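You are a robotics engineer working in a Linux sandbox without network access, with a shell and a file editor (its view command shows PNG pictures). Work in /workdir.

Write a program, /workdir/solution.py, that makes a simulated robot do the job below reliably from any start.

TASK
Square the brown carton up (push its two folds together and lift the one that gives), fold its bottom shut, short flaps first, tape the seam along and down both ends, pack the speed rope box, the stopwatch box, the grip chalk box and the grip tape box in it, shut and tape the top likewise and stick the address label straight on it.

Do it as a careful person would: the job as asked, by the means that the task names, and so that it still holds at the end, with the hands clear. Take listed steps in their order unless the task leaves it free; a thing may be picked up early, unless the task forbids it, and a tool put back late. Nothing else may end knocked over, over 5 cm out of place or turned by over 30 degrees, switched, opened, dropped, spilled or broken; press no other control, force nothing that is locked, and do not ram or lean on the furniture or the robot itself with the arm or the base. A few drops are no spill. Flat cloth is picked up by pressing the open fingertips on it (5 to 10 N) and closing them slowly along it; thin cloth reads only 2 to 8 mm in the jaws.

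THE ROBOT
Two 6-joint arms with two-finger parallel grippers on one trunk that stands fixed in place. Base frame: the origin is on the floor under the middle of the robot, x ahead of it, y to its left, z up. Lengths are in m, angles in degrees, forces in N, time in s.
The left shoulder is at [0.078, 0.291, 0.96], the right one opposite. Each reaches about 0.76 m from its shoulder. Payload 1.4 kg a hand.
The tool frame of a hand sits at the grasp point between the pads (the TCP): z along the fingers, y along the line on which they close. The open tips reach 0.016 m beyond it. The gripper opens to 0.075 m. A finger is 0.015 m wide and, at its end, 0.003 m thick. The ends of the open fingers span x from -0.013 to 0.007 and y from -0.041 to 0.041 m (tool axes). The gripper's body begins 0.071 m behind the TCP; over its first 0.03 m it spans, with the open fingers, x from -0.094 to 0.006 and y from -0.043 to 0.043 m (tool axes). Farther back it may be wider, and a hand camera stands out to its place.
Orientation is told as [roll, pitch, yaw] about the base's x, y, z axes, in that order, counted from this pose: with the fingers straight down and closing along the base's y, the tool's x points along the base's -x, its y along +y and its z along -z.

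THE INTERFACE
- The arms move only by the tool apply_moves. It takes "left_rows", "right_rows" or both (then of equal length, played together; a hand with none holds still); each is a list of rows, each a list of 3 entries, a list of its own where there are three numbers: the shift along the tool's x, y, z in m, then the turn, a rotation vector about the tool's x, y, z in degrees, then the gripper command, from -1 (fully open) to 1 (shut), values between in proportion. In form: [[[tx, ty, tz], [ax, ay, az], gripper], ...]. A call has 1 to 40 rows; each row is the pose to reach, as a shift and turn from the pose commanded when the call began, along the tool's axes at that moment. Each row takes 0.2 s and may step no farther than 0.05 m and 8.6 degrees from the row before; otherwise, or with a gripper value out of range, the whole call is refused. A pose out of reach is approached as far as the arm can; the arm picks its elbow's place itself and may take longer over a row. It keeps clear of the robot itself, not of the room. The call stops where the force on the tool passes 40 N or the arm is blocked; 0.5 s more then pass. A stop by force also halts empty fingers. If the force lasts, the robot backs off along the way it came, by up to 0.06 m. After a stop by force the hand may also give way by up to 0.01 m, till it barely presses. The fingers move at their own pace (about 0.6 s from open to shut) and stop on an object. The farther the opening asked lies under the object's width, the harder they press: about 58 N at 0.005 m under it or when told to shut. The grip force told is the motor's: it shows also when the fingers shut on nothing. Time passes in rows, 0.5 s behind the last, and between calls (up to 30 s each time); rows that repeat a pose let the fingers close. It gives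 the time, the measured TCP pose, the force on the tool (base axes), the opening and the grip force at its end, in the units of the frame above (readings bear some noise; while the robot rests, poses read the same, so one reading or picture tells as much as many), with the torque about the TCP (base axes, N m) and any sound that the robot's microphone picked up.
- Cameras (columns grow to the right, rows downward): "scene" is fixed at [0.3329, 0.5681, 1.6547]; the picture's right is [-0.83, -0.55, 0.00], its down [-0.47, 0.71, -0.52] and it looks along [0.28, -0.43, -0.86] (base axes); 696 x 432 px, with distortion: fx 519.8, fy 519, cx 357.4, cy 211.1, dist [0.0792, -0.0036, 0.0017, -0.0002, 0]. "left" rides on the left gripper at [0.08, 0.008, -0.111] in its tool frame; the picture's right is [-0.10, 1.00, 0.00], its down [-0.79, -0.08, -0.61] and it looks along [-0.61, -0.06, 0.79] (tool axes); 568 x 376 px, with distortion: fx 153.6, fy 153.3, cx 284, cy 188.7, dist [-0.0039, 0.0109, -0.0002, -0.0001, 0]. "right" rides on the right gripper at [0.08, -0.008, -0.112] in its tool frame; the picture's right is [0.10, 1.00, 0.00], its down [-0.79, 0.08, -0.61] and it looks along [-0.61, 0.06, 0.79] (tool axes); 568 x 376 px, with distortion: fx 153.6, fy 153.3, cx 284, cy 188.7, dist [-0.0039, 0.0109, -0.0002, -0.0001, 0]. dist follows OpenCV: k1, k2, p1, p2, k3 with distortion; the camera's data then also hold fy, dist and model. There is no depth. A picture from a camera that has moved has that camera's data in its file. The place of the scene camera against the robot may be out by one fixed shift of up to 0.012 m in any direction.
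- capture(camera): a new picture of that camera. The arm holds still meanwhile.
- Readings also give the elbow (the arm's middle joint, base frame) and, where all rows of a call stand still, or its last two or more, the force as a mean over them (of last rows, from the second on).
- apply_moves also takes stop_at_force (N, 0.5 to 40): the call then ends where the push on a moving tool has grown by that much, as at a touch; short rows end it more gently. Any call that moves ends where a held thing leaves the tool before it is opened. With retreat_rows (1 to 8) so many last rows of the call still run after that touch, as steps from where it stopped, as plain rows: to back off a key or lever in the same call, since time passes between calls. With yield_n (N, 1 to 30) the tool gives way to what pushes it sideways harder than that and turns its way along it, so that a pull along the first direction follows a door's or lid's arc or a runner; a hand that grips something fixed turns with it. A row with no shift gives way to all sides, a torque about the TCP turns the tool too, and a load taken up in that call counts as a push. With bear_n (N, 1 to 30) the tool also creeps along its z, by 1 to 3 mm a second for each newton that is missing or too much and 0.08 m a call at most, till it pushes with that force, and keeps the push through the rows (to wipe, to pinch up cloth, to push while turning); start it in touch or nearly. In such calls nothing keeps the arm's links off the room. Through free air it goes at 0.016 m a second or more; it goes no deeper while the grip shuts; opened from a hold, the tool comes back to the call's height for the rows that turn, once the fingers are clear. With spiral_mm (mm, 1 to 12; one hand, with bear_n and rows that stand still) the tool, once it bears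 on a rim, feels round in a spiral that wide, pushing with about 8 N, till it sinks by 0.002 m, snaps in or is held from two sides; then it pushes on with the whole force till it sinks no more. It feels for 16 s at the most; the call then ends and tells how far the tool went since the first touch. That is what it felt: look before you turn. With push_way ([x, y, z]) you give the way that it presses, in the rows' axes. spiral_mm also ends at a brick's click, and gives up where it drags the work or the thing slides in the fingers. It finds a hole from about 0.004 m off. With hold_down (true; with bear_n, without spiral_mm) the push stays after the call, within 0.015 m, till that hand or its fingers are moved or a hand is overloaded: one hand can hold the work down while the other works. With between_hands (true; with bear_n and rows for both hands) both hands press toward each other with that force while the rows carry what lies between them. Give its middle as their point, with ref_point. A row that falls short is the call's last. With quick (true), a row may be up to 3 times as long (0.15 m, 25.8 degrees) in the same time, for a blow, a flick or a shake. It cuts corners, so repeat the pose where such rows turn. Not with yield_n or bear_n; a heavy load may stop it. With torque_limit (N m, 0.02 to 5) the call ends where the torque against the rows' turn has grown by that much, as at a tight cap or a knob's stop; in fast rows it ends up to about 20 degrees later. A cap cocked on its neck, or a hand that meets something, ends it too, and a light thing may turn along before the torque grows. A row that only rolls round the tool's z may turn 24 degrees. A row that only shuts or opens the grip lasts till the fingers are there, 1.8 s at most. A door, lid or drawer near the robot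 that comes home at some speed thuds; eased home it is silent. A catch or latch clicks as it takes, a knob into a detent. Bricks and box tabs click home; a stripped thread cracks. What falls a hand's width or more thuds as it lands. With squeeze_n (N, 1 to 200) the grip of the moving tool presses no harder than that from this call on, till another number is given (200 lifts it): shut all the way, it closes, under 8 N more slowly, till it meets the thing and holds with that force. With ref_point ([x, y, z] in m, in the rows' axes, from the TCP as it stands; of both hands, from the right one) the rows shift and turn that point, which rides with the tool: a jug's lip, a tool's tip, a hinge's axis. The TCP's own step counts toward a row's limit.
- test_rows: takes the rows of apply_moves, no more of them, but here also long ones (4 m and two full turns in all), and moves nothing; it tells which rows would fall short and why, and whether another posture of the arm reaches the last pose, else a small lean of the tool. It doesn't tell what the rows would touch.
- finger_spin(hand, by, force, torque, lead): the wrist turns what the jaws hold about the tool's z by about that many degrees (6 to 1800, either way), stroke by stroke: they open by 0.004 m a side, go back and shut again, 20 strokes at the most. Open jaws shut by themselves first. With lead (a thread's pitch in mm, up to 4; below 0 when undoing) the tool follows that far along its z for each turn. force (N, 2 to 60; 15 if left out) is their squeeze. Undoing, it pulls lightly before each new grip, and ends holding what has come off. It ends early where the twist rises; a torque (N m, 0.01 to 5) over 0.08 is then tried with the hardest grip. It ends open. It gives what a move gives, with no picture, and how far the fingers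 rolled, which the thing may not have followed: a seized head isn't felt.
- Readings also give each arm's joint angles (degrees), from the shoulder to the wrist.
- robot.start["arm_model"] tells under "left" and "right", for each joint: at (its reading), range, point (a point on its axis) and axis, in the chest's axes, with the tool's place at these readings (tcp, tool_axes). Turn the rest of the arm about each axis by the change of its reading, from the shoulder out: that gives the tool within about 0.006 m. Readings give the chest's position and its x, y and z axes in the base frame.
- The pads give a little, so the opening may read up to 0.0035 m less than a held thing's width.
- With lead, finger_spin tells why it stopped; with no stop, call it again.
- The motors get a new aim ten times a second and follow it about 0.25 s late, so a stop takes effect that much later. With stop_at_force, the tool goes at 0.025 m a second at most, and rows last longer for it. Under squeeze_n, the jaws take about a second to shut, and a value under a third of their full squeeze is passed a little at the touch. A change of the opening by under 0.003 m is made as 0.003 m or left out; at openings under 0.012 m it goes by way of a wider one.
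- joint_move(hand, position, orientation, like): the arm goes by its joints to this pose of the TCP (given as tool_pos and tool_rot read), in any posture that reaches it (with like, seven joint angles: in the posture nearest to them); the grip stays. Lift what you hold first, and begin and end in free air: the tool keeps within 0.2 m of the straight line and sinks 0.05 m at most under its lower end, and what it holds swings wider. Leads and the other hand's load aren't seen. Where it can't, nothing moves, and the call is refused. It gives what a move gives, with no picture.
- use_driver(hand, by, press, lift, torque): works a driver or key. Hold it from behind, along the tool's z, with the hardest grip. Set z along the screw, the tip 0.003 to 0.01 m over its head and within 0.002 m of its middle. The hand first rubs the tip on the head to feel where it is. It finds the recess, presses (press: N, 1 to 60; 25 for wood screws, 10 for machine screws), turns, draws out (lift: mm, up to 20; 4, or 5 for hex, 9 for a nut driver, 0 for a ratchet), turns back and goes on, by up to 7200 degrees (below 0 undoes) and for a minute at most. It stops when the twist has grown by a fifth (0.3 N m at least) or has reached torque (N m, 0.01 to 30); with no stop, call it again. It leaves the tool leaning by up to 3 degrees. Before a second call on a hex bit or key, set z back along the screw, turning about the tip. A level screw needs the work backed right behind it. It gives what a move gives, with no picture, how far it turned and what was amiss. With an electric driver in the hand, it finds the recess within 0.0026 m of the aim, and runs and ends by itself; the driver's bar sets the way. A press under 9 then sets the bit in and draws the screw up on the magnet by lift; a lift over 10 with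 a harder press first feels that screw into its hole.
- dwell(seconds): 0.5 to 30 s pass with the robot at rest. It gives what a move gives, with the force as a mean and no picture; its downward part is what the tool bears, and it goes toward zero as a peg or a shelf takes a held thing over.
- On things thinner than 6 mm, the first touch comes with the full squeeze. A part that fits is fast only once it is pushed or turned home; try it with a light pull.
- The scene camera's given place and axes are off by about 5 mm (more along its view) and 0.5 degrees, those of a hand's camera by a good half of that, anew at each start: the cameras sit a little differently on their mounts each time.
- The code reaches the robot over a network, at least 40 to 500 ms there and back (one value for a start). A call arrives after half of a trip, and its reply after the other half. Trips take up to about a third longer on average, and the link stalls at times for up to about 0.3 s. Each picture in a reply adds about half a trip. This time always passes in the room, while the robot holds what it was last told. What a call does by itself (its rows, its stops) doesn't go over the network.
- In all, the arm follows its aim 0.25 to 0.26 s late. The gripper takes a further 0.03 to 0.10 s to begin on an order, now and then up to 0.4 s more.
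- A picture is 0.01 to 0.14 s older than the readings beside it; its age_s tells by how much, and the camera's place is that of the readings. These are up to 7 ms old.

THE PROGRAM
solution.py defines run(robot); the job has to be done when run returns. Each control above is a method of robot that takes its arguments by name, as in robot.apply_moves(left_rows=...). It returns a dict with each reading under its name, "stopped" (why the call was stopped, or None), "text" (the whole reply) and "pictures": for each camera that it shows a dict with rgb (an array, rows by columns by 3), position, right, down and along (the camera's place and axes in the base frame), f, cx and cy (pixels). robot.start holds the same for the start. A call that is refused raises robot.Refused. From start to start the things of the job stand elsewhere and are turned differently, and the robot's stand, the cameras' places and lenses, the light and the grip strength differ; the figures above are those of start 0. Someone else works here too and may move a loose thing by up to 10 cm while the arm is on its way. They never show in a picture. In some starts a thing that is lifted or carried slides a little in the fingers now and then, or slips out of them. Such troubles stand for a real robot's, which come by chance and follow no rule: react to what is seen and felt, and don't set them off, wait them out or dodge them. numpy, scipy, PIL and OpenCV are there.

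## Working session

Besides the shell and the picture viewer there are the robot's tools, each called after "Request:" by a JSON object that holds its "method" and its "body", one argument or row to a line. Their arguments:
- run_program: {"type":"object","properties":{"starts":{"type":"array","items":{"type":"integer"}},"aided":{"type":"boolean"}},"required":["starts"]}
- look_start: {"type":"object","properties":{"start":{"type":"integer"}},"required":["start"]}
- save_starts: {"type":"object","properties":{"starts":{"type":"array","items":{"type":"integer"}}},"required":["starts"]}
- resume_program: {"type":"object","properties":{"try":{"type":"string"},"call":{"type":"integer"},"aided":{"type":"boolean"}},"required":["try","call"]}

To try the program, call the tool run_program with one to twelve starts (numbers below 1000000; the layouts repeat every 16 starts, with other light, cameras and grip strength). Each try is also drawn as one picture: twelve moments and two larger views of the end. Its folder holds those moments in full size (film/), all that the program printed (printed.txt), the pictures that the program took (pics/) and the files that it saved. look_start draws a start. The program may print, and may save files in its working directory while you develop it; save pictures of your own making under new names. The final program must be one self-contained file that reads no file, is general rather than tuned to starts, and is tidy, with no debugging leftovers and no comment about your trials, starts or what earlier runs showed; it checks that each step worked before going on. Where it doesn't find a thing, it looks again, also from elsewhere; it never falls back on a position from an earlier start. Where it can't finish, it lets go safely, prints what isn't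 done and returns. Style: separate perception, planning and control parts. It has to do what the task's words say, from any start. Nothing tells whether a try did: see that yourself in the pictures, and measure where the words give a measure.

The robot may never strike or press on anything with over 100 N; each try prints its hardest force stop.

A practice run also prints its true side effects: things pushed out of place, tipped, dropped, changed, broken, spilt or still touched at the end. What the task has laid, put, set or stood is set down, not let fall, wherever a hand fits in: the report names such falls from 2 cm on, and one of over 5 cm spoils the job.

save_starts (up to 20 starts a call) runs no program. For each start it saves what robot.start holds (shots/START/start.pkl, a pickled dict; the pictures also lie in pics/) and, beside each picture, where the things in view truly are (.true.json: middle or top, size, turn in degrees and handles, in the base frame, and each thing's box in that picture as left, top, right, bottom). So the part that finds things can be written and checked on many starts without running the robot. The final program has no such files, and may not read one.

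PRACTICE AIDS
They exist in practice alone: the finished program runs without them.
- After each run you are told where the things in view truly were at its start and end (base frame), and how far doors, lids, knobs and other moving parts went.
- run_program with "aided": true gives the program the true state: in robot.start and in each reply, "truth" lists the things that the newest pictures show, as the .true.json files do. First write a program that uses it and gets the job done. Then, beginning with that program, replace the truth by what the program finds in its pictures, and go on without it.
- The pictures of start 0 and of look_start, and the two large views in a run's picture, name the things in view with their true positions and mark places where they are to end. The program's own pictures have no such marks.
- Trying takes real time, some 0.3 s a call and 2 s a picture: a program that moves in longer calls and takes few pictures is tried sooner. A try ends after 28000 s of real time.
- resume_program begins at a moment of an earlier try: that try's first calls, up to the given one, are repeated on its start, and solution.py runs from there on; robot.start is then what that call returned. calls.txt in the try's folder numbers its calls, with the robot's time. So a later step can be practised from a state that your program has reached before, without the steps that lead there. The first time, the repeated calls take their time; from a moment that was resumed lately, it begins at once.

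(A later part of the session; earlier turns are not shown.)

```bash
cd /workdir; ls dev/src; wc -l dev/src/*; cat dev/src/35_worker.py
```

```text
00_geometry.py
05_models.py
08_seeing.py
10_calibration.py
12_tracking.py
20_gestures.py
25_planning.py
30_control.py
35_worker.py
40_skills.py
60_job.py
   255 dev/src/00_geometry.py
   332 dev/src/05_models.py
   353 dev/src/08_seeing.py
   171 dev/src/10_calibration.py
   112 dev/src/12_tracking.py
   409 dev/src/20_gestures.py
   254 dev/src/25_planning.py
   252 dev/src/30_control.py
   323 dev/src/35_worker.py
   975 dev/src/40_skills.py
    21 dev/src/60_job.py
  3457 total


# =====================================================================================
# Control: going about, looking, taking and setting down
# =====================================================================================

# Joint angles for the survey, the same for both arms, and what is added to them from round to round.
SURVEY = [(5, 10, 85, 80, 90, 0), (-20, 35, 75, 60, 55, 10), (-15, 15, 115, 25, 110, -35), (0, -10, 130, 55, 65, -45),
          (15, 45, 55, 80, 80, -85), (28, 20, 100, 75, 100, -10), (20, 35, 90, 35, 85, 45), (5, 45, 65, 75, 120, 80),
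          (-25, 10, 115, 65, 125, -10), (-5, 55, 40, 85, 85, -15), (15, -15, 120, 75, 90, 10), (-15, 10, 85, 65, 90, 0)]
SURVEY_CHANGES = [(0, 0, 0, 0, 0, 0), (-3, -3, -3, -2, -8, 12), (-2, -5, 0, -6, 8, -12)]


class Cargo:
    """A thing in the jaws, in the tool's frame, with the opening that it gave and the place that it was taken from."""

    def __init__(self, name, origin, grasp, width):
        self.name, self.origin, self.width = name, origin, width
        self.thing = origin.but(pose=grasp.inverse())

    @property
    def grasp(self):
        return self.thing.pose.inverse()


class Worker:
    """Joins eyes, plans and hands, and keeps what is known of the things."""

    def __init__(self, robot):
        self.hands, self.things = Hands(robot), {}
        self.planner = Planner(self.hands.arms, self.things)
        self.cargo, self.pinching, self.homes, self.packed = {}, set(), {}, {}
        self.lens, self.neutral = {}, {}

    @property
    def carton(self):
        return self.things["carton"]

    def idle(self, hand):
        return hand not in self.cargo and hand not in self.pinching and not self.hands.push[hand].any()

    def until(self, done, act, what, tries=3):
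        """Acts until it is seen to be done; picks itself up after mishaps."""
        for _ in range(tries):
            if done():
                return
            try:
                act()
            except Failed as mishap:
                print(f"While trying to {what}: {mishap}")
                self.recover()
        if not done():
            raise Failed(f"could not {what}")

    def recover(self):
        """Takes the hands off everything but what they still carry, and looks at the carton and at all that they may have moved."""
        dropped, places = [], [self.hands.pose(hand).p for hand in HANDS if self.hands.pose(hand).p[2] < 0.88]
        beside = [name for name in ("tape gun", *Box.KINDS)
                  if self.things.get(name) and any(np.linalg.norm(self.things[name].pose.p - place) < 0.18 for place in places)]
        for hand in sorted(("right", "left"), key=self.pinching.__contains__):
            if hand in self.cargo and not self.holds(hand):
                cargo, tool = self.cargo[hand], self.hands.pose(hand)
                dropped.append(cargo.name)
                self.release(hand, cargo.origin.put(*tool.at(cargo.thing.pose.p)[:2], (tool @ cargo.thing.pose).yaw))
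            with contextlib.suppress(Failed):
                self.back_off(hand)
        with contextlib.suppress(Failed):
            self.look("carton", *self.carton.likely_upsets(), flaps=self.carton.loose_flaps())
        for name in dropped:
            thing = self.things[name]
            if isinstance(thing, Box) and self.carton.surrounds(thing.pose.p) and min(self.carton.lower) > 80:
                self.stow(thing.but(pose=thing.pose + 0.008 * Z))
                with contextlib.suppress(Failed):
                    self.look_inside()
            else:
                self.find_dropped(name, thing)
        for name in beside:
            self.find_dropped(name, self.things[name])

    def back_off(self, hand):
        hands = self.hands
        hands.move(hand, Way(push=FREE))
        hands.relieve(hand)
        if hand not in self.cargo:
            hands.load[hand] = None
            self.pinching.discard(hand)
            if hands.opening(hand) > 0.001:
                hands.set_jaws(hand, min(WIDE, hands.opening(hand) + 0.012))
        tool = hands.target(hand)
        if tool.p[2] < 0.98:
            hands.move(hand, Way(tool) + (0.05 * Z - 0.03 * tool.R[:, 2]), speed=0.06)

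    # ---- free motion

    def limbs(self):
        hands = self.hands
        return {hand: Limb(hands.arms[hand], hands.aim[hand], hands.jaws[hand] if hand not in self.cargo else self.cargo[hand].width,
                           thing_balls(self.cargo[hand].thing) if hand in self.cargo else NOTHING) for hand in HANDS}

    def go(self, **ways):
        """Takes the hands through free air to these waypoints; an idle hand makes room."""
        hands = self.hands
        goals = {hand: hands.reach(hand, way.pose_for(hands.arms[hand])) for hand, way in ways.items()}
        limbs = self.limbs()
        plan, slack = self.planner.routes(limbs, goals)
        for hand in set(HANDS) - set(ways):
            crowded = apart(limbs[hand].balls(), limbs[OTHER[hand]].at(goals[OTHER[hand]]).balls()) < 0.12
            if (slack < 0 or crowded) and self.idle(hand) and abs(limbs[hand].angles - PARK).max() > 1:
                roomy = self.planner.routes(limbs, {hand: PARK, **goals})
                plan, slack = roomy if roomy[1] > min(slack, 0) - 0.005 else (plan, slack)
        if slack < -0.035:
            raise Failed("there is no free way for the hands")
        for hand, postures in plan:
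            path = [Way(hands.arms[hand].tool(posture), push=FREE) for posture in postures]
            jaws = ways[hand].jaws if hand in ways and hand not in self.cargo else None
            hands.move(hand, *path, Way(jaws=jaws), curved=True, speed=0.12 if hand in self.cargo else 0.2, spin=40, rest=2)

    def take_posture(self, **postures):
        self.go(**{hand: Way(self.hands.arms[hand].tool(posture)) for hand, posture in postures.items()})

    def park(self, *hands):
        self.take_posture(**dict.fromkeys(hands, PARK))

    # ---- looking

    def survey(self):
        """Looks at the table from many postures, calibrates the arms and finds all things; looks again while one is missing."""
        hands, views = self.hands, []
        for change in SURVEY_CHANGES:
            for posture in np.add(SURVEY, change):
                hands.follow(speed=0.2, spin=40, rest=4, curved=True, **{hand: [hands.arms[hand].tool(posture)] for hand in HANDS})
                views += [hands.picture(hand) for hand in HANDS]
            self.stock(views)
            missing = [name for name in ("carton", "mat", "tape gun", "label feeder", *Box.KINDS) if not self.things.get(name)]
            if not missing:
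                return
        raise Failed(f"the {missing[0]} is nowhere to be seen")

    def stock(self, views):
        for view in views:
            self.lens[view.name] = copy.copy(view)
            self.lens[view.name].clear_to = np.where(view.hidden, 0, 9).astype(np.float32)
        for hand in HANDS:
            self.neutral[hand] = np.median(np.vstack([view.table_tints() for view in views if view.name == hand]), 0)
        for view in views:
            view.balance(self.neutral[view.name])
        self.things.update(take_stock(self.hands.arms, views))
        for hand in HANDS:
            self.hands.aim_at_rest(hand)

    def picture(self, hand):
        view = self.hands.picture(hand)
        view.balance(self.neutral[hand], hulls(self.in_sight(None)))
        return view

    def view(self, hand, points, hiding, earlier=(), facing=None):
        """A picture of these points; an idle hand first goes where it sees them well, and otherwise than the earlier views."""
        if self.idle(hand):
            limbs = self.limbs()
            posture = self.planner.lookout(limbs[hand], limbs[OTHER[hand]], self.lens[hand], points, hiding,
                                           [view.pose.p for view in earlier], facing)
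            if posture is not limbs[hand].angles:
                self.take_posture(**{hand: posture})
        return self.picture(hand)

    def in_sight(self, name):
        """All other things that may hide the named one."""
        held = [cargo.thing.but(pose=self.hands.pose(hand) @ cargo.thing.pose) for hand, cargo in self.cargo.items() if cargo.name != name]
        return self.planner.others(name) + held + [box.but(pose=self.carton.pose @ box.pose) for box in self.packed.values()]

    def look(self, name, *guesses, hands=HANDS, views=(), flaps=None):
        """Finds a thing anew, at one of the guesses or around the first, and looks again from elsewhere until it has."""
        guesses, views, earlier = guesses or (self.things[name],), list(views), []
        self.things[name] = guesses[0]
        for extent, turns in ((0.12, 30), (0.12, 30), (0.2, 90), (0.35, 180)):
            known = self.in_sight(name)
            if not views or extent > 0.12:
                idle = [hand for hand in hands if self.idle(hand)]
                for hand in [*hands, *idle * (len(idle) < len(hands))]:
                    views.append(self.view(hand, guesses[0].corners(), hulls(known), earlier + views))
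            found = self.identify(name, guesses, views, known, extent, turns, flaps)
            if found:
                self.things[name] = found
                return found
            if extent > 0.12:
                hands = HANDS
            else:
                earlier, views = earlier + views, []
        raise Failed(f"the {name} is nowhere to be seen")

    def identify(self, name, guesses, views, known, extent, turns, flaps):
        return recognise(guesses, views, known, extent, turns, flaps or {})

    def confirm(self, name, *hands):
        """Makes sure, from where the hands are about to take hold, that the thing has not been moved."""
        before, poses = self.things[name], [self.hands.target(hand) for hand in hands]
        found = self.look(name, hands=hands, views=[self.picture(hand) for hand in hands])
        distance, angle = found.pose.gap(before.pose)
        if distance > 0.015 or angle > 10:
            raise Failed(f"the {name} has been moved")
        if any(pose.gap(self.hands.target(hand))[0] > 0.001 for hand, pose in zip(hands, poses)):
            self.go(**{hand: Way(pose) for hand, pose in zip(hands, poses)})
        return found

    def check_cargo(self, hand, views):
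        """Takes over how the thing lies in the jaws, and returns the grasp."""
        cargo = self.cargo[hand]
        found = fit_in_hand(cargo.thing, self.hands.pose(hand), views, hulls(self.in_sight(cargo.name)))
        if not self.holds(hand):
            raise Failed(f"the {cargo.name} has slipped out of the fingers")
        cargo.thing = found or cargo.thing
        return cargo.grasp

    def sees_tape(self):
        """Whether the tape is seen to run along the seam and well down both end walls."""
        carton, hiding = self.carton, hulls(self.in_sight("carton"))
        views = [self.view(hand, tape_track(carton, stretch)[0].reshape(-1, 3), hiding, facing=carton.pose.R @ facing)
                 for hand, stretch, facing in (("right", (0.105, 0.15), X), ("left", (-0.15, 0.1), unit(Z - X)))]
        carton = self.look("carton", views=views)
        return self.judge_tape(carton, views, hiding)

    def judge_tape(self, carton, views, hiding):
        return bare_length(carton, views, hiding) < 0.012

    def look_inside(self):
        """Finds out, from above, how the packed boxes lie; looks elsewhere for the last one if it is not among them."""
        self.go(right=Packing(self.carton).way_out()[-1])
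        views = [self.picture("right"), self.view("left", self.carton.corners(), [])]
        carton = self.look("carton", hands=["left"], views=views)
        self.packed = self.judge_inside(carton, views[0], self.packed)
        name, box = [*self.packed.items()][-1]
        if box.filled < 0.15:
            del self.packed[name]
            self.find_dropped(name, self.homes[name].put(*carton.pose.at(box.pose.p)[:2], box.pose.yaw))

    def find_dropped(self, name, guess):
        """Looks for a thing that has got loose; a box that lies in the carton counts as packed."""
        with contextlib.suppress(Failed):
            self.look(name, guess)
        if isinstance(guess, Box) and self.carton.surrounds(self.things[name].pose.p):
            self.stow(self.things[name])

    def judge_inside(self, carton, view, packed):
        return fit_contents(carton, view, packed)

    def finish(self):
        """Sets down whatever is still held, and takes the hands clear."""
        for hand in HANDS:
            with contextlib.suppress(Failed):
                if not self.idle(hand):
                    self.back_off(hand)
                if hand in self.cargo:
                    self.put_back(hand)
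        with contextlib.suppress(Failed):
            self.park(*HANDS)

    # ---- taking and setting down

    def holds(self, hand):
        """A label is too thin to be felt."""
        return self.hands.opening(hand) > 0.5 * self.cargo[hand].width - 0.002

    def descend(self, hand, pose, back, within=0.002):
        """Brings the hand exactly to a pose, from this far back."""
        hands = self.hands
        hands.move(hand, Way(pose) + back, rest=2)
        hands.settle(hand, within=within)
        hands.move(hand, pose, speed=0.05, rest=2)
        if -hands.lag(hand) @ unit(back) > 0.008 or np.linalg.norm(hands.lag(hand)) > 0.016:
            raise Failed("the fingers met something")

    def pick(self, hand, name, grasp, width, squeeze, back=Z):
        """Takes hold of a thing; the grasp is a waypoint in its frame."""
        self.go(**{hand: Way(self.things[name].pose @ grasp.pose, grasp.jaws) + 0.09 * back})
        thing = self.confirm(name, hand)
        self.descend(hand, thing.pose @ grasp.pose, 0.04 * back, 0.006 if isinstance(thing, Box) else 0.002)
        opening = self.hands.grip(hand, squeeze)
        if not width - 0.008 < opening < width + 0.012:
            raise Failed(f"the fingers did not get hold of the {name}")
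        self.homes.setdefault(name, thing)
        self.cargo[hand], self.things[name] = Cargo(name, thing, grasp.pose, opening), None
        self.hands.load[hand] = thing.WEIGHT, grasp.pose.local(thing.CENTRE_OF_MASS)

    def release(self, hand, thing):
        self.things[self.cargo.pop(hand).name], self.hands.load[hand] = thing, None

    def stow(self, box):
        """From now on the box belongs to the carton's contents."""
        self.packed[box.name], self.things[box.name] = box.but(pose=self.carton.pose.inverse() @ box.pose), None

    def set_down(self, hand, thing, jaws):
        """Lowers what the hand holds from just above this place, lets go of it and rises."""
        hands, pose = self.hands, thing.pose @ self.cargo[hand].grasp
        hands.lower(hand, Way(pose + 0.002 * Z))
        self.release(hand, thing)
        hands.move(hand, hands.target(hand) - 0.002 * Z, Way(jaws=jaws), rest=4)
        hands.move(hand, Way(hands.target(hand)) + 0.07 * Z)

    def carry(self, hand, thing, jaws):
        """Carries what the hand holds to this place, low over the table, and sets it down."""
        self.hands.shift(hand, 0.03 * Z)
        self.go(**{hand: Way(thing.pose @ self.cargo[hand].grasp) + 0.03 * Z})
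        self.set_down(hand, thing, jaws)

    def put_back(self, hand):
        self.carry(hand, self.cargo[hand].origin, min(WIDE, self.cargo[hand].width + 0.03))

    def pinch(self, hand, pose, back, jaws=0.05, squeeze=30):
        """Takes hold of a flap at this pose, coming from so far back."""
        way = Way(pose, jaws)
        self.go(**{hand: way + (back + max(0, 0.05 - back[2]) * Z)})
        self.hands.move(hand, way + back, way, speed=0.06, rest=2)
        self.close_on_flap(hand, squeeze)

    def close_on_flap(self, hand, squeeze, widest=0.01):
        self.pinching.add(hand)
        if not 0.001 < self.hands.grip(hand, squeeze) < widest:
            raise Failed("the fingers did not get hold of the flap")

    def unpinch(self, hand, away, openings=(0.015, 0.03)):
        self.hands.move(hand, *[Way(jaws=opening, push=FREE) for opening in openings], rest=2)
        self.pinching.discard(hand)
        self.hands.shift(hand, away, speed=0.08)
```

```bash
cd /workdir; cat dev/src/05_models.py
```

```text
# =====================================================================================
# Models: the shapes of the things, and of the robot among them
# =====================================================================================

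TABLE, MAT = 0.72, 0.722
MAT_SIZE = vec(0.30, 0.42, 0.002)
CORNERS = np.array([(x, y, z) for x in (-1, 1) for y in (-1, 1) for z in (-1, 1)], float)
EDGES = np.array([(a, b) for b in range(8) for a in range(b) if abs(CORNERS[a] - CORNERS[b]).sum() == 2])


class Block:
    """A cuboid of one material."""

    def __init__(self, pose, size, material=None):
        self.pose, self.half, self.material = pose, np.asarray(size, float) / 2, material

    def corners(self):
        return self.pose.at(CORNERS * self.half)

    def lines(self):
        return self.corners()[EDGES]

    def inner_points(self, step):
        counts = np.maximum(1, np.round(2 * self.half / step)).astype(int)
        grid = np.meshgrid(*[(2 * np.arange(n) + 1) / n - 1 for n in counts])
        return self.pose.at(np.stack(grid, -1).reshape(-1, 3) * self.half)


class Disc(Block):
    """A cylinder about its z axis."""

    RIM = np.array([(1.005 * cosd(a), 1.005 * sind(a), 1) for a in range(0, 361, 15)])

    def lines(self):
        rim = self.pose.at(self.RIM * self.half)
        return np.stack([rim[:-1], rim[1:]], 1)

    def inner_points(self, step):
        points = super().inner_points(step)
        return points[np.linalg.norm(self.pose.local(points)[:, :2], axis=1) < self.half[0]]


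class Blocks:
    """Many blocks, arranged for measuring distances and casting rays."""

    def __init__(self, blocks):
        self.R = np.array([b.pose.R for b in blocks]).reshape(-1, 3, 3)
        self.p = np.array([b.pose.p for b in blocks]).reshape(-1, 1, 3)
        self.half = np.array([b.half for b in blocks]).reshape(-1, 1, 3)
        self.round = np.array([isinstance(b, Disc) for b in blocks], bool)

    def distances(self, points):
        """From each block (rows) to each point (columns); negative inside."""
        local = (points - self.p) @ self.R
        local[self.round, :, 0] = np.linalg.norm(local[self.round, :, :2], axis=-1)
        local[self.round, :, 1] = 0
        beyond = abs(local) - self.half
        return np.linalg.norm(np.maximum(beyond, 0), axis=-1) + np.minimum(beyond.max(-1), 0)

    def hits(self, origin, rays):
        """How far along each unit ray (columns) each block (rows) begins."""
        o, d = (origin - self.p) @ self.R, rays @ self.R + 1e-12
        near, far = (-np.sign(d) * self.half - o) / d, (np.sign(d) * self.half - o) / d
        for k in np.flatnonzero(self.round):
            a, b = (d[k, :, :2] ** 2).sum(1), d[k, :, :2] @ o[k, 0, :2]
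            square = b * b - a * ((o[k, 0, :2] ** 2).sum() - self.half[k, 0, 0] ** 2)
            root = np.sign(square) * np.sqrt(abs(square))
            near[k, :, :2], far[k, :, :2] = ((-b - root) / a)[:, None], ((-b + root) / a)[:, None]
        near, far = near.max(-1), far.min(-1)
        return np.where((near < far) & (near > 0), near, np.inf)


class Thing:
    """Something with a pose; its blocks follow from that. What is carried has some PLAY along and about the tool's axes."""

    SUPPORT = 0.3  # the share of its edges that pictures must show for it to count as found
    tipped = False

    def __init__(self, pose):
        self.pose = pose

    def but(self, **changes):
        other = copy.copy(self)
        other.__dict__.update(changes)
        return other

    def varied(self, x, y, yaw):
        return self.but(pose=Pose(self.pose.p + (x, y, 0), rz(yaw) @ self.pose.R))

    def put(self, x, y, yaw):
        return self.varied(x - self.pose.p[0], y - self.pose.p[1], yaw - self.pose.yaw)

    def other_forms(self):
        """How else it may be found lying."""
        return []

    def other_shapes(self):
        """How it may have been deformed where it stands."""
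        return []

    def freedoms(self):
        """By about how much each argument of `varied` may be off."""
        return 0.008, 0.008, 5

    def hull(self):
        """Blocks that cover all of it."""
        return self.blocks()

    def marks(self):
        """Blocks whose colours it shows from every side."""
        return self.blocks()

    def corners(self):
        return np.vstack([block.corners() for block in self.blocks()])

    def footing(self):
        """The points that have to stand over the table."""
        return self.pose.p[None]


class Mat(Thing):
    SUPPORT = 0.2

    def blocks(self):
        return [Block(self.pose, MAT_SIZE, "mat")]


class Box(Thing):
    """One of the goods. Its size is given as it lies: length, width, height."""

    KINDS = {"speed rope box": ("orange", vec(0.15, 0.048, 0.036)), "grip chalk box": ("green", vec(0.07, 0.052, 0.036)),
             "grip tape box": ("purple", vec(0.09, 0.046, 0.034)), "stopwatch box": ("blue", vec(0.085, 0.056, 0.028))}
    CENTRE_OF_MASS, WEIGHT, PLAY = FREE, 1.1, (0.005, 0.001, 0.005, 1, 6, 1)

    def __init__(self, name, pose):
        super().__init__(pose)
        self.name = name
        self.colour, self.size = self.KINDS[name]

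    @property
    def squeeze(self):
        """The thin card gives from about 22 N on. The long box is held off its middle, and needs the most."""
        return 19 if self.size[0] > 0.1 else 14

    def other_forms(self):
        return [self.but(size=self.size[[0, 2, 1]], pose=self.pose + (self.size[1] - self.size[2]) / 2 * Z, tipped=not self.tipped)]

    def on_the_mat(self):
        return self.pose.p[2] - self.size[2] / 2 > MAT - 0.001

    def blocks(self):
        return [Block(self.pose, self.size, self.colour)]


class Gun(Thing):
    """The tape gun: x from the handle toward the roller, z along the axis of its roll."""

    HEIGHT, SUPPORT = TABLE + 0.029, 0.2
    ROLLER, CENTRE_OF_MASS, WEIGHT = vec(0.141, -0.05, 0), vec(0.02, 0, -0.005), 4.5
    PLAY = 0.004, 0.001, 0.002, 0.7, 5, 0.7
    PARTS = [(Block, (-0.0855, -0.0177, -0.0005), (0.127, 0.02, 0.028), "red"),
             (Disc, (0.038, 0.0085, 0.001), (0.108, 0.108, 0.048), "tape"),
             (Disc, (0.038, 0.0085, 0.002), (0.074, 0.074, 0.048), "red"),
             (Block, (0.141, -0.05, 0.001), (0.026, 0.026, 0.048), "tape")]

    def blocks(self):
        return [kind(self.pose @ Pose(place), size, material) for kind, place, size, material in self.PARTS]

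    def hull(self):
        return self.blocks() + [Block(self.pose @ Pose((0.1, -0.02, -0.003), rz(-35)), (0.09, 0.05, 0.052))]


class Label(Thing):
    """The address label: x along its long side."""

    SIZE, PLAY = vec(0.085, 0.06, 0.0004), (0.003, 0.003, 0.003, 4, 4, 2)

    def blocks(self):
        return [Block(self.pose, self.SIZE, "white")]


class Feeder(Thing):
    """The label feeder with its label: x points away from the side on which the label stands out."""

    SIZE, SUPPORT = vec(0.107, 0.117, 0.073), 0.15

    def label(self):
        return Label(self.pose @ Pose((-0.045, 0, self.SIZE[2] / 2 + 0.001)))

    def blocks(self):
        return [Block(self.pose, self.SIZE, "dark")] + self.label().blocks()

    def marks(self):
        return [Block(self.pose @ Pose((-0.05, 0, -0.012)), (0.004, 0.115, 0.048), "dark")] + self.label().blocks()


class Placard(Thing):
    """The leaning sheet with the instructions, seen from the middle of its foot. It is known by its brown drawings."""

    DRAWINGS = [(0.153, 0.22), (0.05, 0.228), (-0.052, 0.23), (-0.152, 0.23), (0.153, 0.138), (0.053, 0.14), (-0.05, 0.13),
                (0.11, 0.052), (-0.1, 0.046)]

    def blocks(self):
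        return [Block(self.pose @ Pose(FREE, ry(30)) @ Pose((0, y, z)), (0.002, 0.05, 0.05), "drawing") for y, z in self.DRAWINGS]

    def hull(self):
        return [Block(self.pose @ Pose(FREE, ry(30)) @ Pose((0.01, 0, 0.152)), (0.03, 0.43, 0.31))]


class Carton(Thing):
    """The carton, seen from the middle of its walls: x along the long walls, z toward the end that is worked on.

    Walls and flaps count 0 (+x, short), 1 (+y, long), 2 (-x, short), 3 (-y, long). `shear` is the angle between the
    walls (90: square); a flap's angle is 0 in line with its wall and 90 when shut."""

    LENGTH, WIDTH, FLAP, BOARD = 0.202, 0.152, 0.075, 0.0037
    HINGE = (0.044, 0.048, 0.044, 0.048)
    FLOOR, WEIGHT = -0.043, 0.9
    taped = False

    def __init__(self, pose, shear=90.0, upper=(0, 0, 0, 0), lower=(0, 0, 0, 0)):
        super().__init__(pose)
        self.shear, self.upper, self.lower = shear, tuple(upper), tuple(lower)

    @classmethod
    def lying(cls, x, y, yaw, shear):
        """The carton on its long wall, with the flaps of the bottom toward its frame's -y."""
        return cls(Pose((x, y, MAT + 0.002 + cls.WIDTH / 2 * sind(shear)), rz(yaw) @ rx(90)), shear)

    def hinge(self, wall):
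        """The frame of an upper flap's hinge: x along it, y inward, z up the wall."""
        across = vec(cosd(self.shear), sind(self.shear), 0)
        middle = [X * self.LENGTH, across * self.WIDTH, -X * self.LENGTH, -across * self.WIDTH][wall] / 2
        return self.pose @ Pose(middle + Z * self.HINGE[wall], rz([self.shear, 180, 180 + self.shear, 0][wall]))

    def sheared(self, shear, wall):
        """With another shear, and this wall where it is."""
        other = self.but(shear=shear)
        return other.but(pose=self.pose + (self.hinge(wall).p - other.hinge(wall).p))

    def folded(self, angles):
        """With the upper flaps that are named by their walls at these angles."""
        return self.but(upper=tuple(angles.get(wall, angle) for wall, angle in enumerate(self.upper)))

    @property
    def heading(self):
        """The yaw of its long walls, unless it lies on one of them."""
        return atand(-self.pose.R[0, 1], self.pose.R[1, 1])

    def stands(self):
        return bool(self.pose.R[2, 2] > 0.9)

    def varied(self, x, y, yaw, shear=0, *bends):
        bent = self.folded({wall: self.upper[wall] + bend for wall, bend in enumerate(bends)})
        return Thing.varied(bent.sheared(self.shear + shear, 3) if shear else bent, x, y, yaw)

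    def limp(self):
        """Whether it is an open tube, which may shear."""
        return self.shear > 15 and max(self.lower + self.upper[1::2]) < 20 and min(self.upper[::2]) < 60

    def freedoms(self):
        return (0.008, 0.008, 5, 6 if self.limp() else 1.5) + (0.1 if self.taped else 2,) * 4

    def other_shapes(self):
        shapes = [self.sheared(np.clip(self.shear + change, 4, 140), 3) for change in (-36, -26, -16, -8, 8, 16, 26, 36) if self.limp()]
        return shapes + [shape.varied(*(self.hinge(1).p - shape.hinge(1).p)[:2], 0) for shape in shapes]

    def loose_flaps(self):
        """The ranges in which the upper flaps may be found."""
        return dict.fromkeys(range(4), (-70, 90)) if self.stands() and not self.taped else {}

    def likely_upsets(self):
        """Itself, and how it may lie after a mishap."""
        if abs(self.pose.R[2, 1]) > 0.9:
            return [self] + [self.sheared(shear, 3) for shear in (3.4, 25, 40, 55, 70, 82)]
        return [self]

    def footing(self):
        return np.vstack([wall.corners() for wall in self.blocks()[:4]])

    def surrounds(self, point):
        return (abs(self.pose.local(point)[:2]) < (self.LENGTH / 2, self.WIDTH / 2)).all()

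    def span(self, wall):
        return self.LENGTH if wall % 2 else self.WIDTH

    def flap(self, wall, angle, end=1):
        turned = Pose(Z * self.HINGE[wall] * (end - 1), ry(90 - 90 * end) @ rx(-angle))
        return Block(self.hinge(wall) @ turned @ Pose(Z * self.FLAP / 2), (self.span(wall) - 0.008, self.BOARD, self.FLAP), "card")

    def blocks(self):
        walls = [Block(self.hinge(k) @ Pose(-Z * self.HINGE[k]), (self.span(k), self.BOARD, 2 * self.HINGE[k]), "card")
                 for k in range(4)]
        return (walls + [self.flap(k, angle) for k, angle in enumerate(self.upper)]
                + [self.flap(k, angle, -1) for k, angle in enumerate(self.lower)])


TRUNK = Block(Pose((0, 0, 0.75)), (0.2, 0.53, 0.16))
FINGER_BALLS = np.array([(0, 0.001, 0.012, 0.005), (-0.004, 0.003, 0.0, 0.009), (-0.01, 0.005, -0.018, 0.013),
                         (-0.008, 0.009, -0.04, 0.014), (-0.03, 0.009, -0.04, 0.014), (-0.01, 0.013, -0.062, 0.015),
                         (-0.052, 0.013, -0.062, 0.015)])
BODY_BALLS = np.array([(x, y, -0.087, 0.018) for x in (-0.08, -0.044, -0.01) for y in (-0.043, -0.014, 0.014, 0.043)]
                      + [(0.085, y, -0.122, 0.026) for y in (-0.008, 0.008)]
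                      + [(-0.044, 0, -0.125, 0.034), (-0.08, 0, -0.165, 0.032), (0.035, 0, -0.125, 0.015)])


def placed(balls, pose):
    """Balls are rows of x, y, z and radius."""
    return np.column_stack([pose.at(balls[:, :3]), balls[:, 3]])


def arm_balls(arm, angles, opening):
    """Balls that cover the fingers, the hand, the forearm and (the last five) the upper arm."""
    (shoulder, elbow, wrist, cuff), tool = arm.chain(angles)
    finger, steps = FINGER_BALLS + (0, opening / 2, 0, 0), np.linspace(0, 1, 6)[:, None]
    links = np.vstack([cuff, (cuff + wrist) / 2, wrist + steps * (elbow - wrist), elbow + steps[1:] * (shoulder - elbow)])
    return np.vstack([placed(np.vstack([finger, finger * (1, -1, 1, 1), BODY_BALLS]), tool),
                      np.column_stack([links, [0.042] * 8 + [0.05] * 5])])


def thing_balls(thing):
    """Balls that about cover a thing."""
    rows = []
    for block in thing.hull():
        radius = max(block.half.min(), 0.012)
        points = block.inner_points(1.5 * radius)
        rows.append(np.column_stack([points, np.full(len(points), radius if block.half.min() > 0.005 else 0.005)]))
        if not isinstance(block, Disc):
            rows.append(np.column_stack([block.corners(), np.zeros(8)]))
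    return np.vstack(rows)
```

```bash
cd /workdir; sed -n 1,260p dev/src/40_skills.py
```

```text
# =====================================================================================
# The job: moving the carton about
# =====================================================================================

UPSIDE_DOWN = MAT + 0.124
SHUT_FLAPS = dict.fromkeys(range(4), 90)
ASIDE = 0.061
SEALING_TURNS = 0, -5, 5, -10, 10


def mat_front(worker):
    return worker.things["mat"].pose.p[0] - MAT_SIZE[0] / 2


def mat_right(worker):
    return worker.things["mat"].pose.p[1] - MAT_SIZE[1] / 2


def bring(worker, wish, needs, move, turns=(0,), content=0.8):
    """Moves the carton, by move(worker, goal), until it stands about as well for needs(carton) as it can."""
    planner = worker.planner
    if planner.merit("carton", worker.carton, needs) > content:
        return
    goal = planner.station("carton", wish, needs, turns)
    best = planner.merit("carton", goal, needs)

    def there():
        distance, angle = worker.carton.pose.gap(goal.pose)
        return distance < 0.012 and angle < 3 or distance < 0.03 and angle < 7 and planner.merit("carton", worker.carton, needs) > best - 0.25

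    try:
        worker.until(there, lambda: move(worker, goal), "move the carton", 5)
    except Failed:
        if planner.merit("carton", worker.carton, needs) < min(0, best - 0.5):
            raise


def glide_poses(worker, goal):
    """The carton's poses, closely spaced, on a free way to its goal."""
    path = [worker.carton.pose] + worker.planner.glide("carton", worker.carton, goal)
    return [a.blend(b, t) for a, b in zip(path, path[1:]) for t in np.linspace(0, 1, 2 + int(a.gap(b)[1] / 6))[1:]]


def drag_flat(worker, goal):
    """Slides the flat carton under two fingertips, through 30 degrees at the most."""
    hands, start = worker.hands, worker.carton.pose
    poses = [pose for pose in glide_poses(worker, goal) if start.gap(pose)[1] < 31]
    across = rz(wrap(start.yaw - poses[-1].yaw) / 2) @ Y
    spots = {hand: start.local(start.p + 0.003 * Z - 0.085 * side * across) for hand, side in SIDE.items()}

    def pressing(pose, before=None):
        pulls = {hand: pose.at(spot) - (before or pose).at(spot) for hand, spot in spots.items()}
        return {hand: fingertip_on(hand, pose.at(spots[hand]), 2.2 * pull / (np.linalg.norm(pull) + 0.001) - 4 * Z)
                for hand, pull in pulls.items()}

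    worker.go(**shifted(pressing(start), 0.09 * Z))
    worker.confirm("carton", *HANDS)
    hands.together(shifted(pressing(start), 0.01 * Z), pressing(start), speed=0.06, rest=2)
    for before, pose in zip([start] + poses, poses):
        hands.together(pressing(before.blend(pose, 0.1), before), pressing(pose, before), speed=0.05, rest=0)
    hands.together(pressing(poses[-1]), shifted(pressing(poses[-1]), FREE), shifted(pressing(poses[-1]), 0.09 * Z), speed=0.08)
    worker.look("carton", worker.carton.but(pose=poses[-1]), worker.carton)


def farthest_hold(worker, goal, holds):
    """The first of those holds that take the carton farthest toward its goal, and the carton's poses on that way."""
    arms, carton, path = worker.hands.arms, worker.carton, glide_poses(worker, goal)

    def within_reach(hold):
        def reached(pose):
            ways = hold(carton.but(pose=pose))
            return all(arms[hand].reaches(way.pose + rise * Z) > -3 for hand, way in ways.items() for rise in (0, 0.01))
        return list(itertools.takewhile(reached, [carton.pose] + path))[1:]

    hold = max(holds, key=lambda hold: len(within_reach(hold)))
    if not within_reach(hold):
        raise Failed("the carton is out of reach")
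    return hold, within_reach(hold)


def tow(worker, goal, holds, weight):
    """Draws the open carton by a flap, and takes some of its weight off the mat."""
    hands, carton = worker.hands, worker.carton
    hold, poses = farthest_hold(worker, goal, holds)
    (hand, way), = hold(carton).items()
    if hand not in worker.pinching:
        worker.pinch(hand, way.pose, 0.06 * Z, squeeze=50 if weight > Carton.WEIGHT else 30)
    worker.park(OTHER[hand])
    grasp, lift = carton.pose.inverse() @ hands.target(hand), 0.004 * Z * (weight > 0)
    hands.load[hand] = weight, grasp.local(FREE) * (weight <= Carton.WEIGHT)
    hands.move(hand, *[Way(pose @ grasp + lift, push=FREE) for pose in [carton.pose] + poses], speed=0.05, spin=20)
    hands.load[hand] = None
    hands.move(hand, poses[-1] @ grasp, rest=2)
    worker.things["carton"] = carton.but(pose=poses[-1])
    worker.unpinch(hand, 0.06 * Z)
    worker.look("carton", worker.carton, carton)


def tow_upright(worker, goal):
    tow(worker, goal, TOWING_HOLDS, 2 if worker.packed else Carton.WEIGHT)


def take_by_the_sides(worker, hold):
    """Brings both fingertips to the walls; hold(share of the force, gap) gives their waypoints."""
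    hands = worker.hands
    worker.go(**shifted(hold(0, 0.04), 0.05 * Z))
    hands.together(hold(0, 0.015), speed=0.08)
    hands.together(hold(0, 0), hold(1, 0), speed=0.04, rest=2)


def leave_the_sides(worker, hold):
    worker.hands.load.update(left=None, right=None)
    worker.hands.together(hold(1, 0), hold(0.55, 0), hold(0, 0), shifted(hold(0, 0.03), FREE), speed=0.035)
    worker.hands.together(shifted(hold(0, 0.05), 0.06 * Z))


def slide_by_the_sides(worker, goal):
    """Shifts the shut carton between two fingertips."""
    carton = worker.carton
    hold, poses = farthest_hold(worker, goal, SLIDING_HOLDS)
    weight = carton.WEIGHT + sum(box.WEIGHT for box in worker.packed.values())
    take_by_the_sides(worker, functools.partial(hold, carton))
    worker.hands.load.update(left=(weight / 2, TIP), right=(weight / 2, TIP))
    worker.hands.together(*[hold(carton.but(pose=pose + 0.005 * Z), 1, 0) for pose in [carton.pose] + poses], speed=0.05, spin=20)
    worker.things["carton"] = carton.but(pose=poses[-1])
    leave_the_sides(worker, functools.partial(hold, worker.carton))
    worker.look("carton", worker.carton, carton)


# =====================================================================================
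# The job: moving the boxes about
# =====================================================================================

def box_at(worker, name, x, y, yaw):
    box = worker.things[name]
    return box.but(pose=Pose((x, y, MAT + box.size[2] / 2), rz(yaw)))


def drag_box(worker, name, spot):
    """Draws a box that cannot be gripped where it lies toward a spot, with a fingertip on its top."""
    hands, box, plan = worker.hands, worker.things[name], worker.planner.drag(name, spot)
    if not plan:
        raise Failed(f"the {name} is out of reach")
    hand, touch, goal = plan
    back, shift = 0.04 * Z - 0.04 * (box.pose @ touch).R[:, 2], goal.pose.p - box.pose.p
    worker.go(**{hand: Way(box.pose @ touch, SHUT) + back})
    touch = Way(worker.confirm(name, hand).pose @ touch, SHUT)
    hands.move(hand, touch + 0.01 * Z, touch.pushing(-4 * Z), speed=0.05, rest=2)
    hands.move(hand, Way(push=2.5 * unit(shift) - 4 * Z), touch.pose + shift, Way(push=FREE), speed=0.03)
    hands.move(hand, touch + (shift + 0.015 * Z), touch + (shift + back))
    worker.look(name, goal, box, hands=[hand])


def ferry(worker, name, spot):
    """Moves a box to this spot if one grasp will do for it, and else nearer."""
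    planner, box = worker.planner, worker.things[name]
    holds = planner.box_holds(name)
    if not holds:
        return drag_box(worker, name, spot)

    def needs(hand, grasp):
        return lambda there: ([there], [{hand: Way(there.pose @ grasp.pose, grasp.jaws)}])

    def nearer(hand):
        grasp = next(grasp for _, holder, grasp in holds if holder == hand)
        x, y, _ = box.pose.blend(spot.pose, min(1, 0.24 / (box.pose.gap(spot.pose)[0] + 0.001))).p
        return hand, grasp, planner.station(name, box_at(worker, name, x, y, box.pose.yaw), needs(hand, grasp), (0, -20, 20, -40, 40), 0.18)

    for _, hand, grasp in holds:
        goal = max((spot, spot.varied(0, 0, 180)), key=lambda there: planner.merit(name, there, needs(hand, grasp)))
        if abs(grasp.pose.R[1, 1]) > 0.999 and planner.merit(name, goal, needs(hand, grasp)) > 0.4:
            break
    else:
        hand, grasp, goal = min(map(nearer, sorted({hand for _, hand, _ in holds})), key=lambda move: move[2].pose.gap(spot.pose)[0])
    worker.pick(hand, name, grasp, box.size[1], box.squeeze)
    worker.carry(hand, goal, grasp.jaws)
    worker.look(name, hands=[hand], views=[worker.picture(hand)])


def shift_box(worker, name, spot, will_do, tries):
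    """Ferries a box toward spot() until will_do(box)."""
    def done():
        return name in worker.packed or worker.things[name] and will_do(worker.things[name])

    worker.until(done, lambda: worker.put_back(*worker.cargo) if worker.cargo else ferry(worker, name, spot()), f"move the {name}", tries)


def make_room(worker, wish, needs, turns):
    """Moves boxes to the left if they keep the carton from a good place, or would be hard to reach behind it."""
    planner, middle = worker.planner, worker.things["mat"].pose.p[1]

    def at_hand(box):
        return box.pose.p[1] > middle and (box.pose.p[1] > 0.05 or any(hold[1] == "left" for hold in planner.box_holds(box.name)))

    behind = [name for name in Box.KINDS if not at_hand(worker.things[name])]
    for names in [behind] + [behind + [name] for name in Box.KINDS if name not in behind] + [list(Box.KINDS)]:
        place = planner.without(*names).station("carton", wish, needs, turns)
        if planner.without(*names).merit("carton", place, needs) > 0.65:
            break
    room = planner.room_for(*needs(place))

    def aside(box):
        return [box], [{"left": Way(box.pose @ box_grasp(box, 0, 0.02, 0), WIDE, loose=True)}], room + (0, 0, 0, 0.01)

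    def spot(name):
        x, y, _ = worker.things[name].pose.p
        wish = box_at(worker, name, np.clip(x, 0.36, 0.52), max(y + 0.08, middle + 0.3), 0)
        return planner.station(name, wish, aside, (0, 30, -30, 60, -60, 90), 0.18)

    def will_do(box):
        return at_hand(box) and clearance(room, Blocks(box.hull())) > 0.01

    for name in names:
        with contextlib.suppress(Failed):
            shift_box(worker, name, functools.partial(spot, name), will_do, 5)
        if worker.cargo:
            worker.put_back(*worker.cargo)


# =====================================================================================
# The job: squaring the carton up and standing it on its head
# =====================================================================================

def squaring_needs(carton):
    tube = carton.sheared(80, 3)
    first, second = Squaring(carton), Squaring(tube)
    return [carton, carton.sheared(130, 3)], [first.around(True), first.raising(75), second.raising(95), {"right": second.overbending(135)},
                                              {"right": Erecting(tube, tube).approach()[0]}]


def take_by_the_folds(worker):
    hands = worker.hands
    worker.go(**shifted(Squaring(worker.carton).around(), 0.12 * Z))
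    carton = worker.confirm("carton", *HANDS)
    squaring = Squaring(carton)
    hands.together(shifted(squaring.around(), 0.015 * Z))
    hands.settle(*HANDS)
    hands.together(shifted(squaring.around(), -0.002 * Z), squaring.around(pressed=True), speed=0.03, rest=2)
    squaring = Squaring(carton.but(pose=carton.pose - (0.007 + hands.lag("left") @ squaring.along) * squaring.along))
    hands.move("right", Way(push=-Z), squaring.fold(squaring.start, -Z), speed=0.03, rest=2)
    return squaring


def lead_fold(hands, squaring, start, goal, force=4.0, rest=1):
    shears = np.linspace(start, goal, 2 + int(abs(goal - start) / 4))[1:]
    hands.together(*[squaring.raising(shear, force) for shear in shears], speed=0.04, rest=rest)
    if np.linalg.norm(hands.lag("right")) > 0.028:
        raise Failed("the fingers slipped off the folds")


def leave_the_fold(hands, squaring, start, goal):
    hands.move("right", *[squaring.fold(shear, gap=0.003) for shear in np.linspace(start, goal, 10)[1:]], speed=0.04)
    hands.move("right", Way(hands.target("right"), 0.045) + (0.02 * squaring.along + 0.03 * Z))


def break_open(worker):
    """While the carton only tilts and does not open, the fingertips stay as far apart as they were."""
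    hands, squaring = worker.hands, take_by_the_folds(worker)
```

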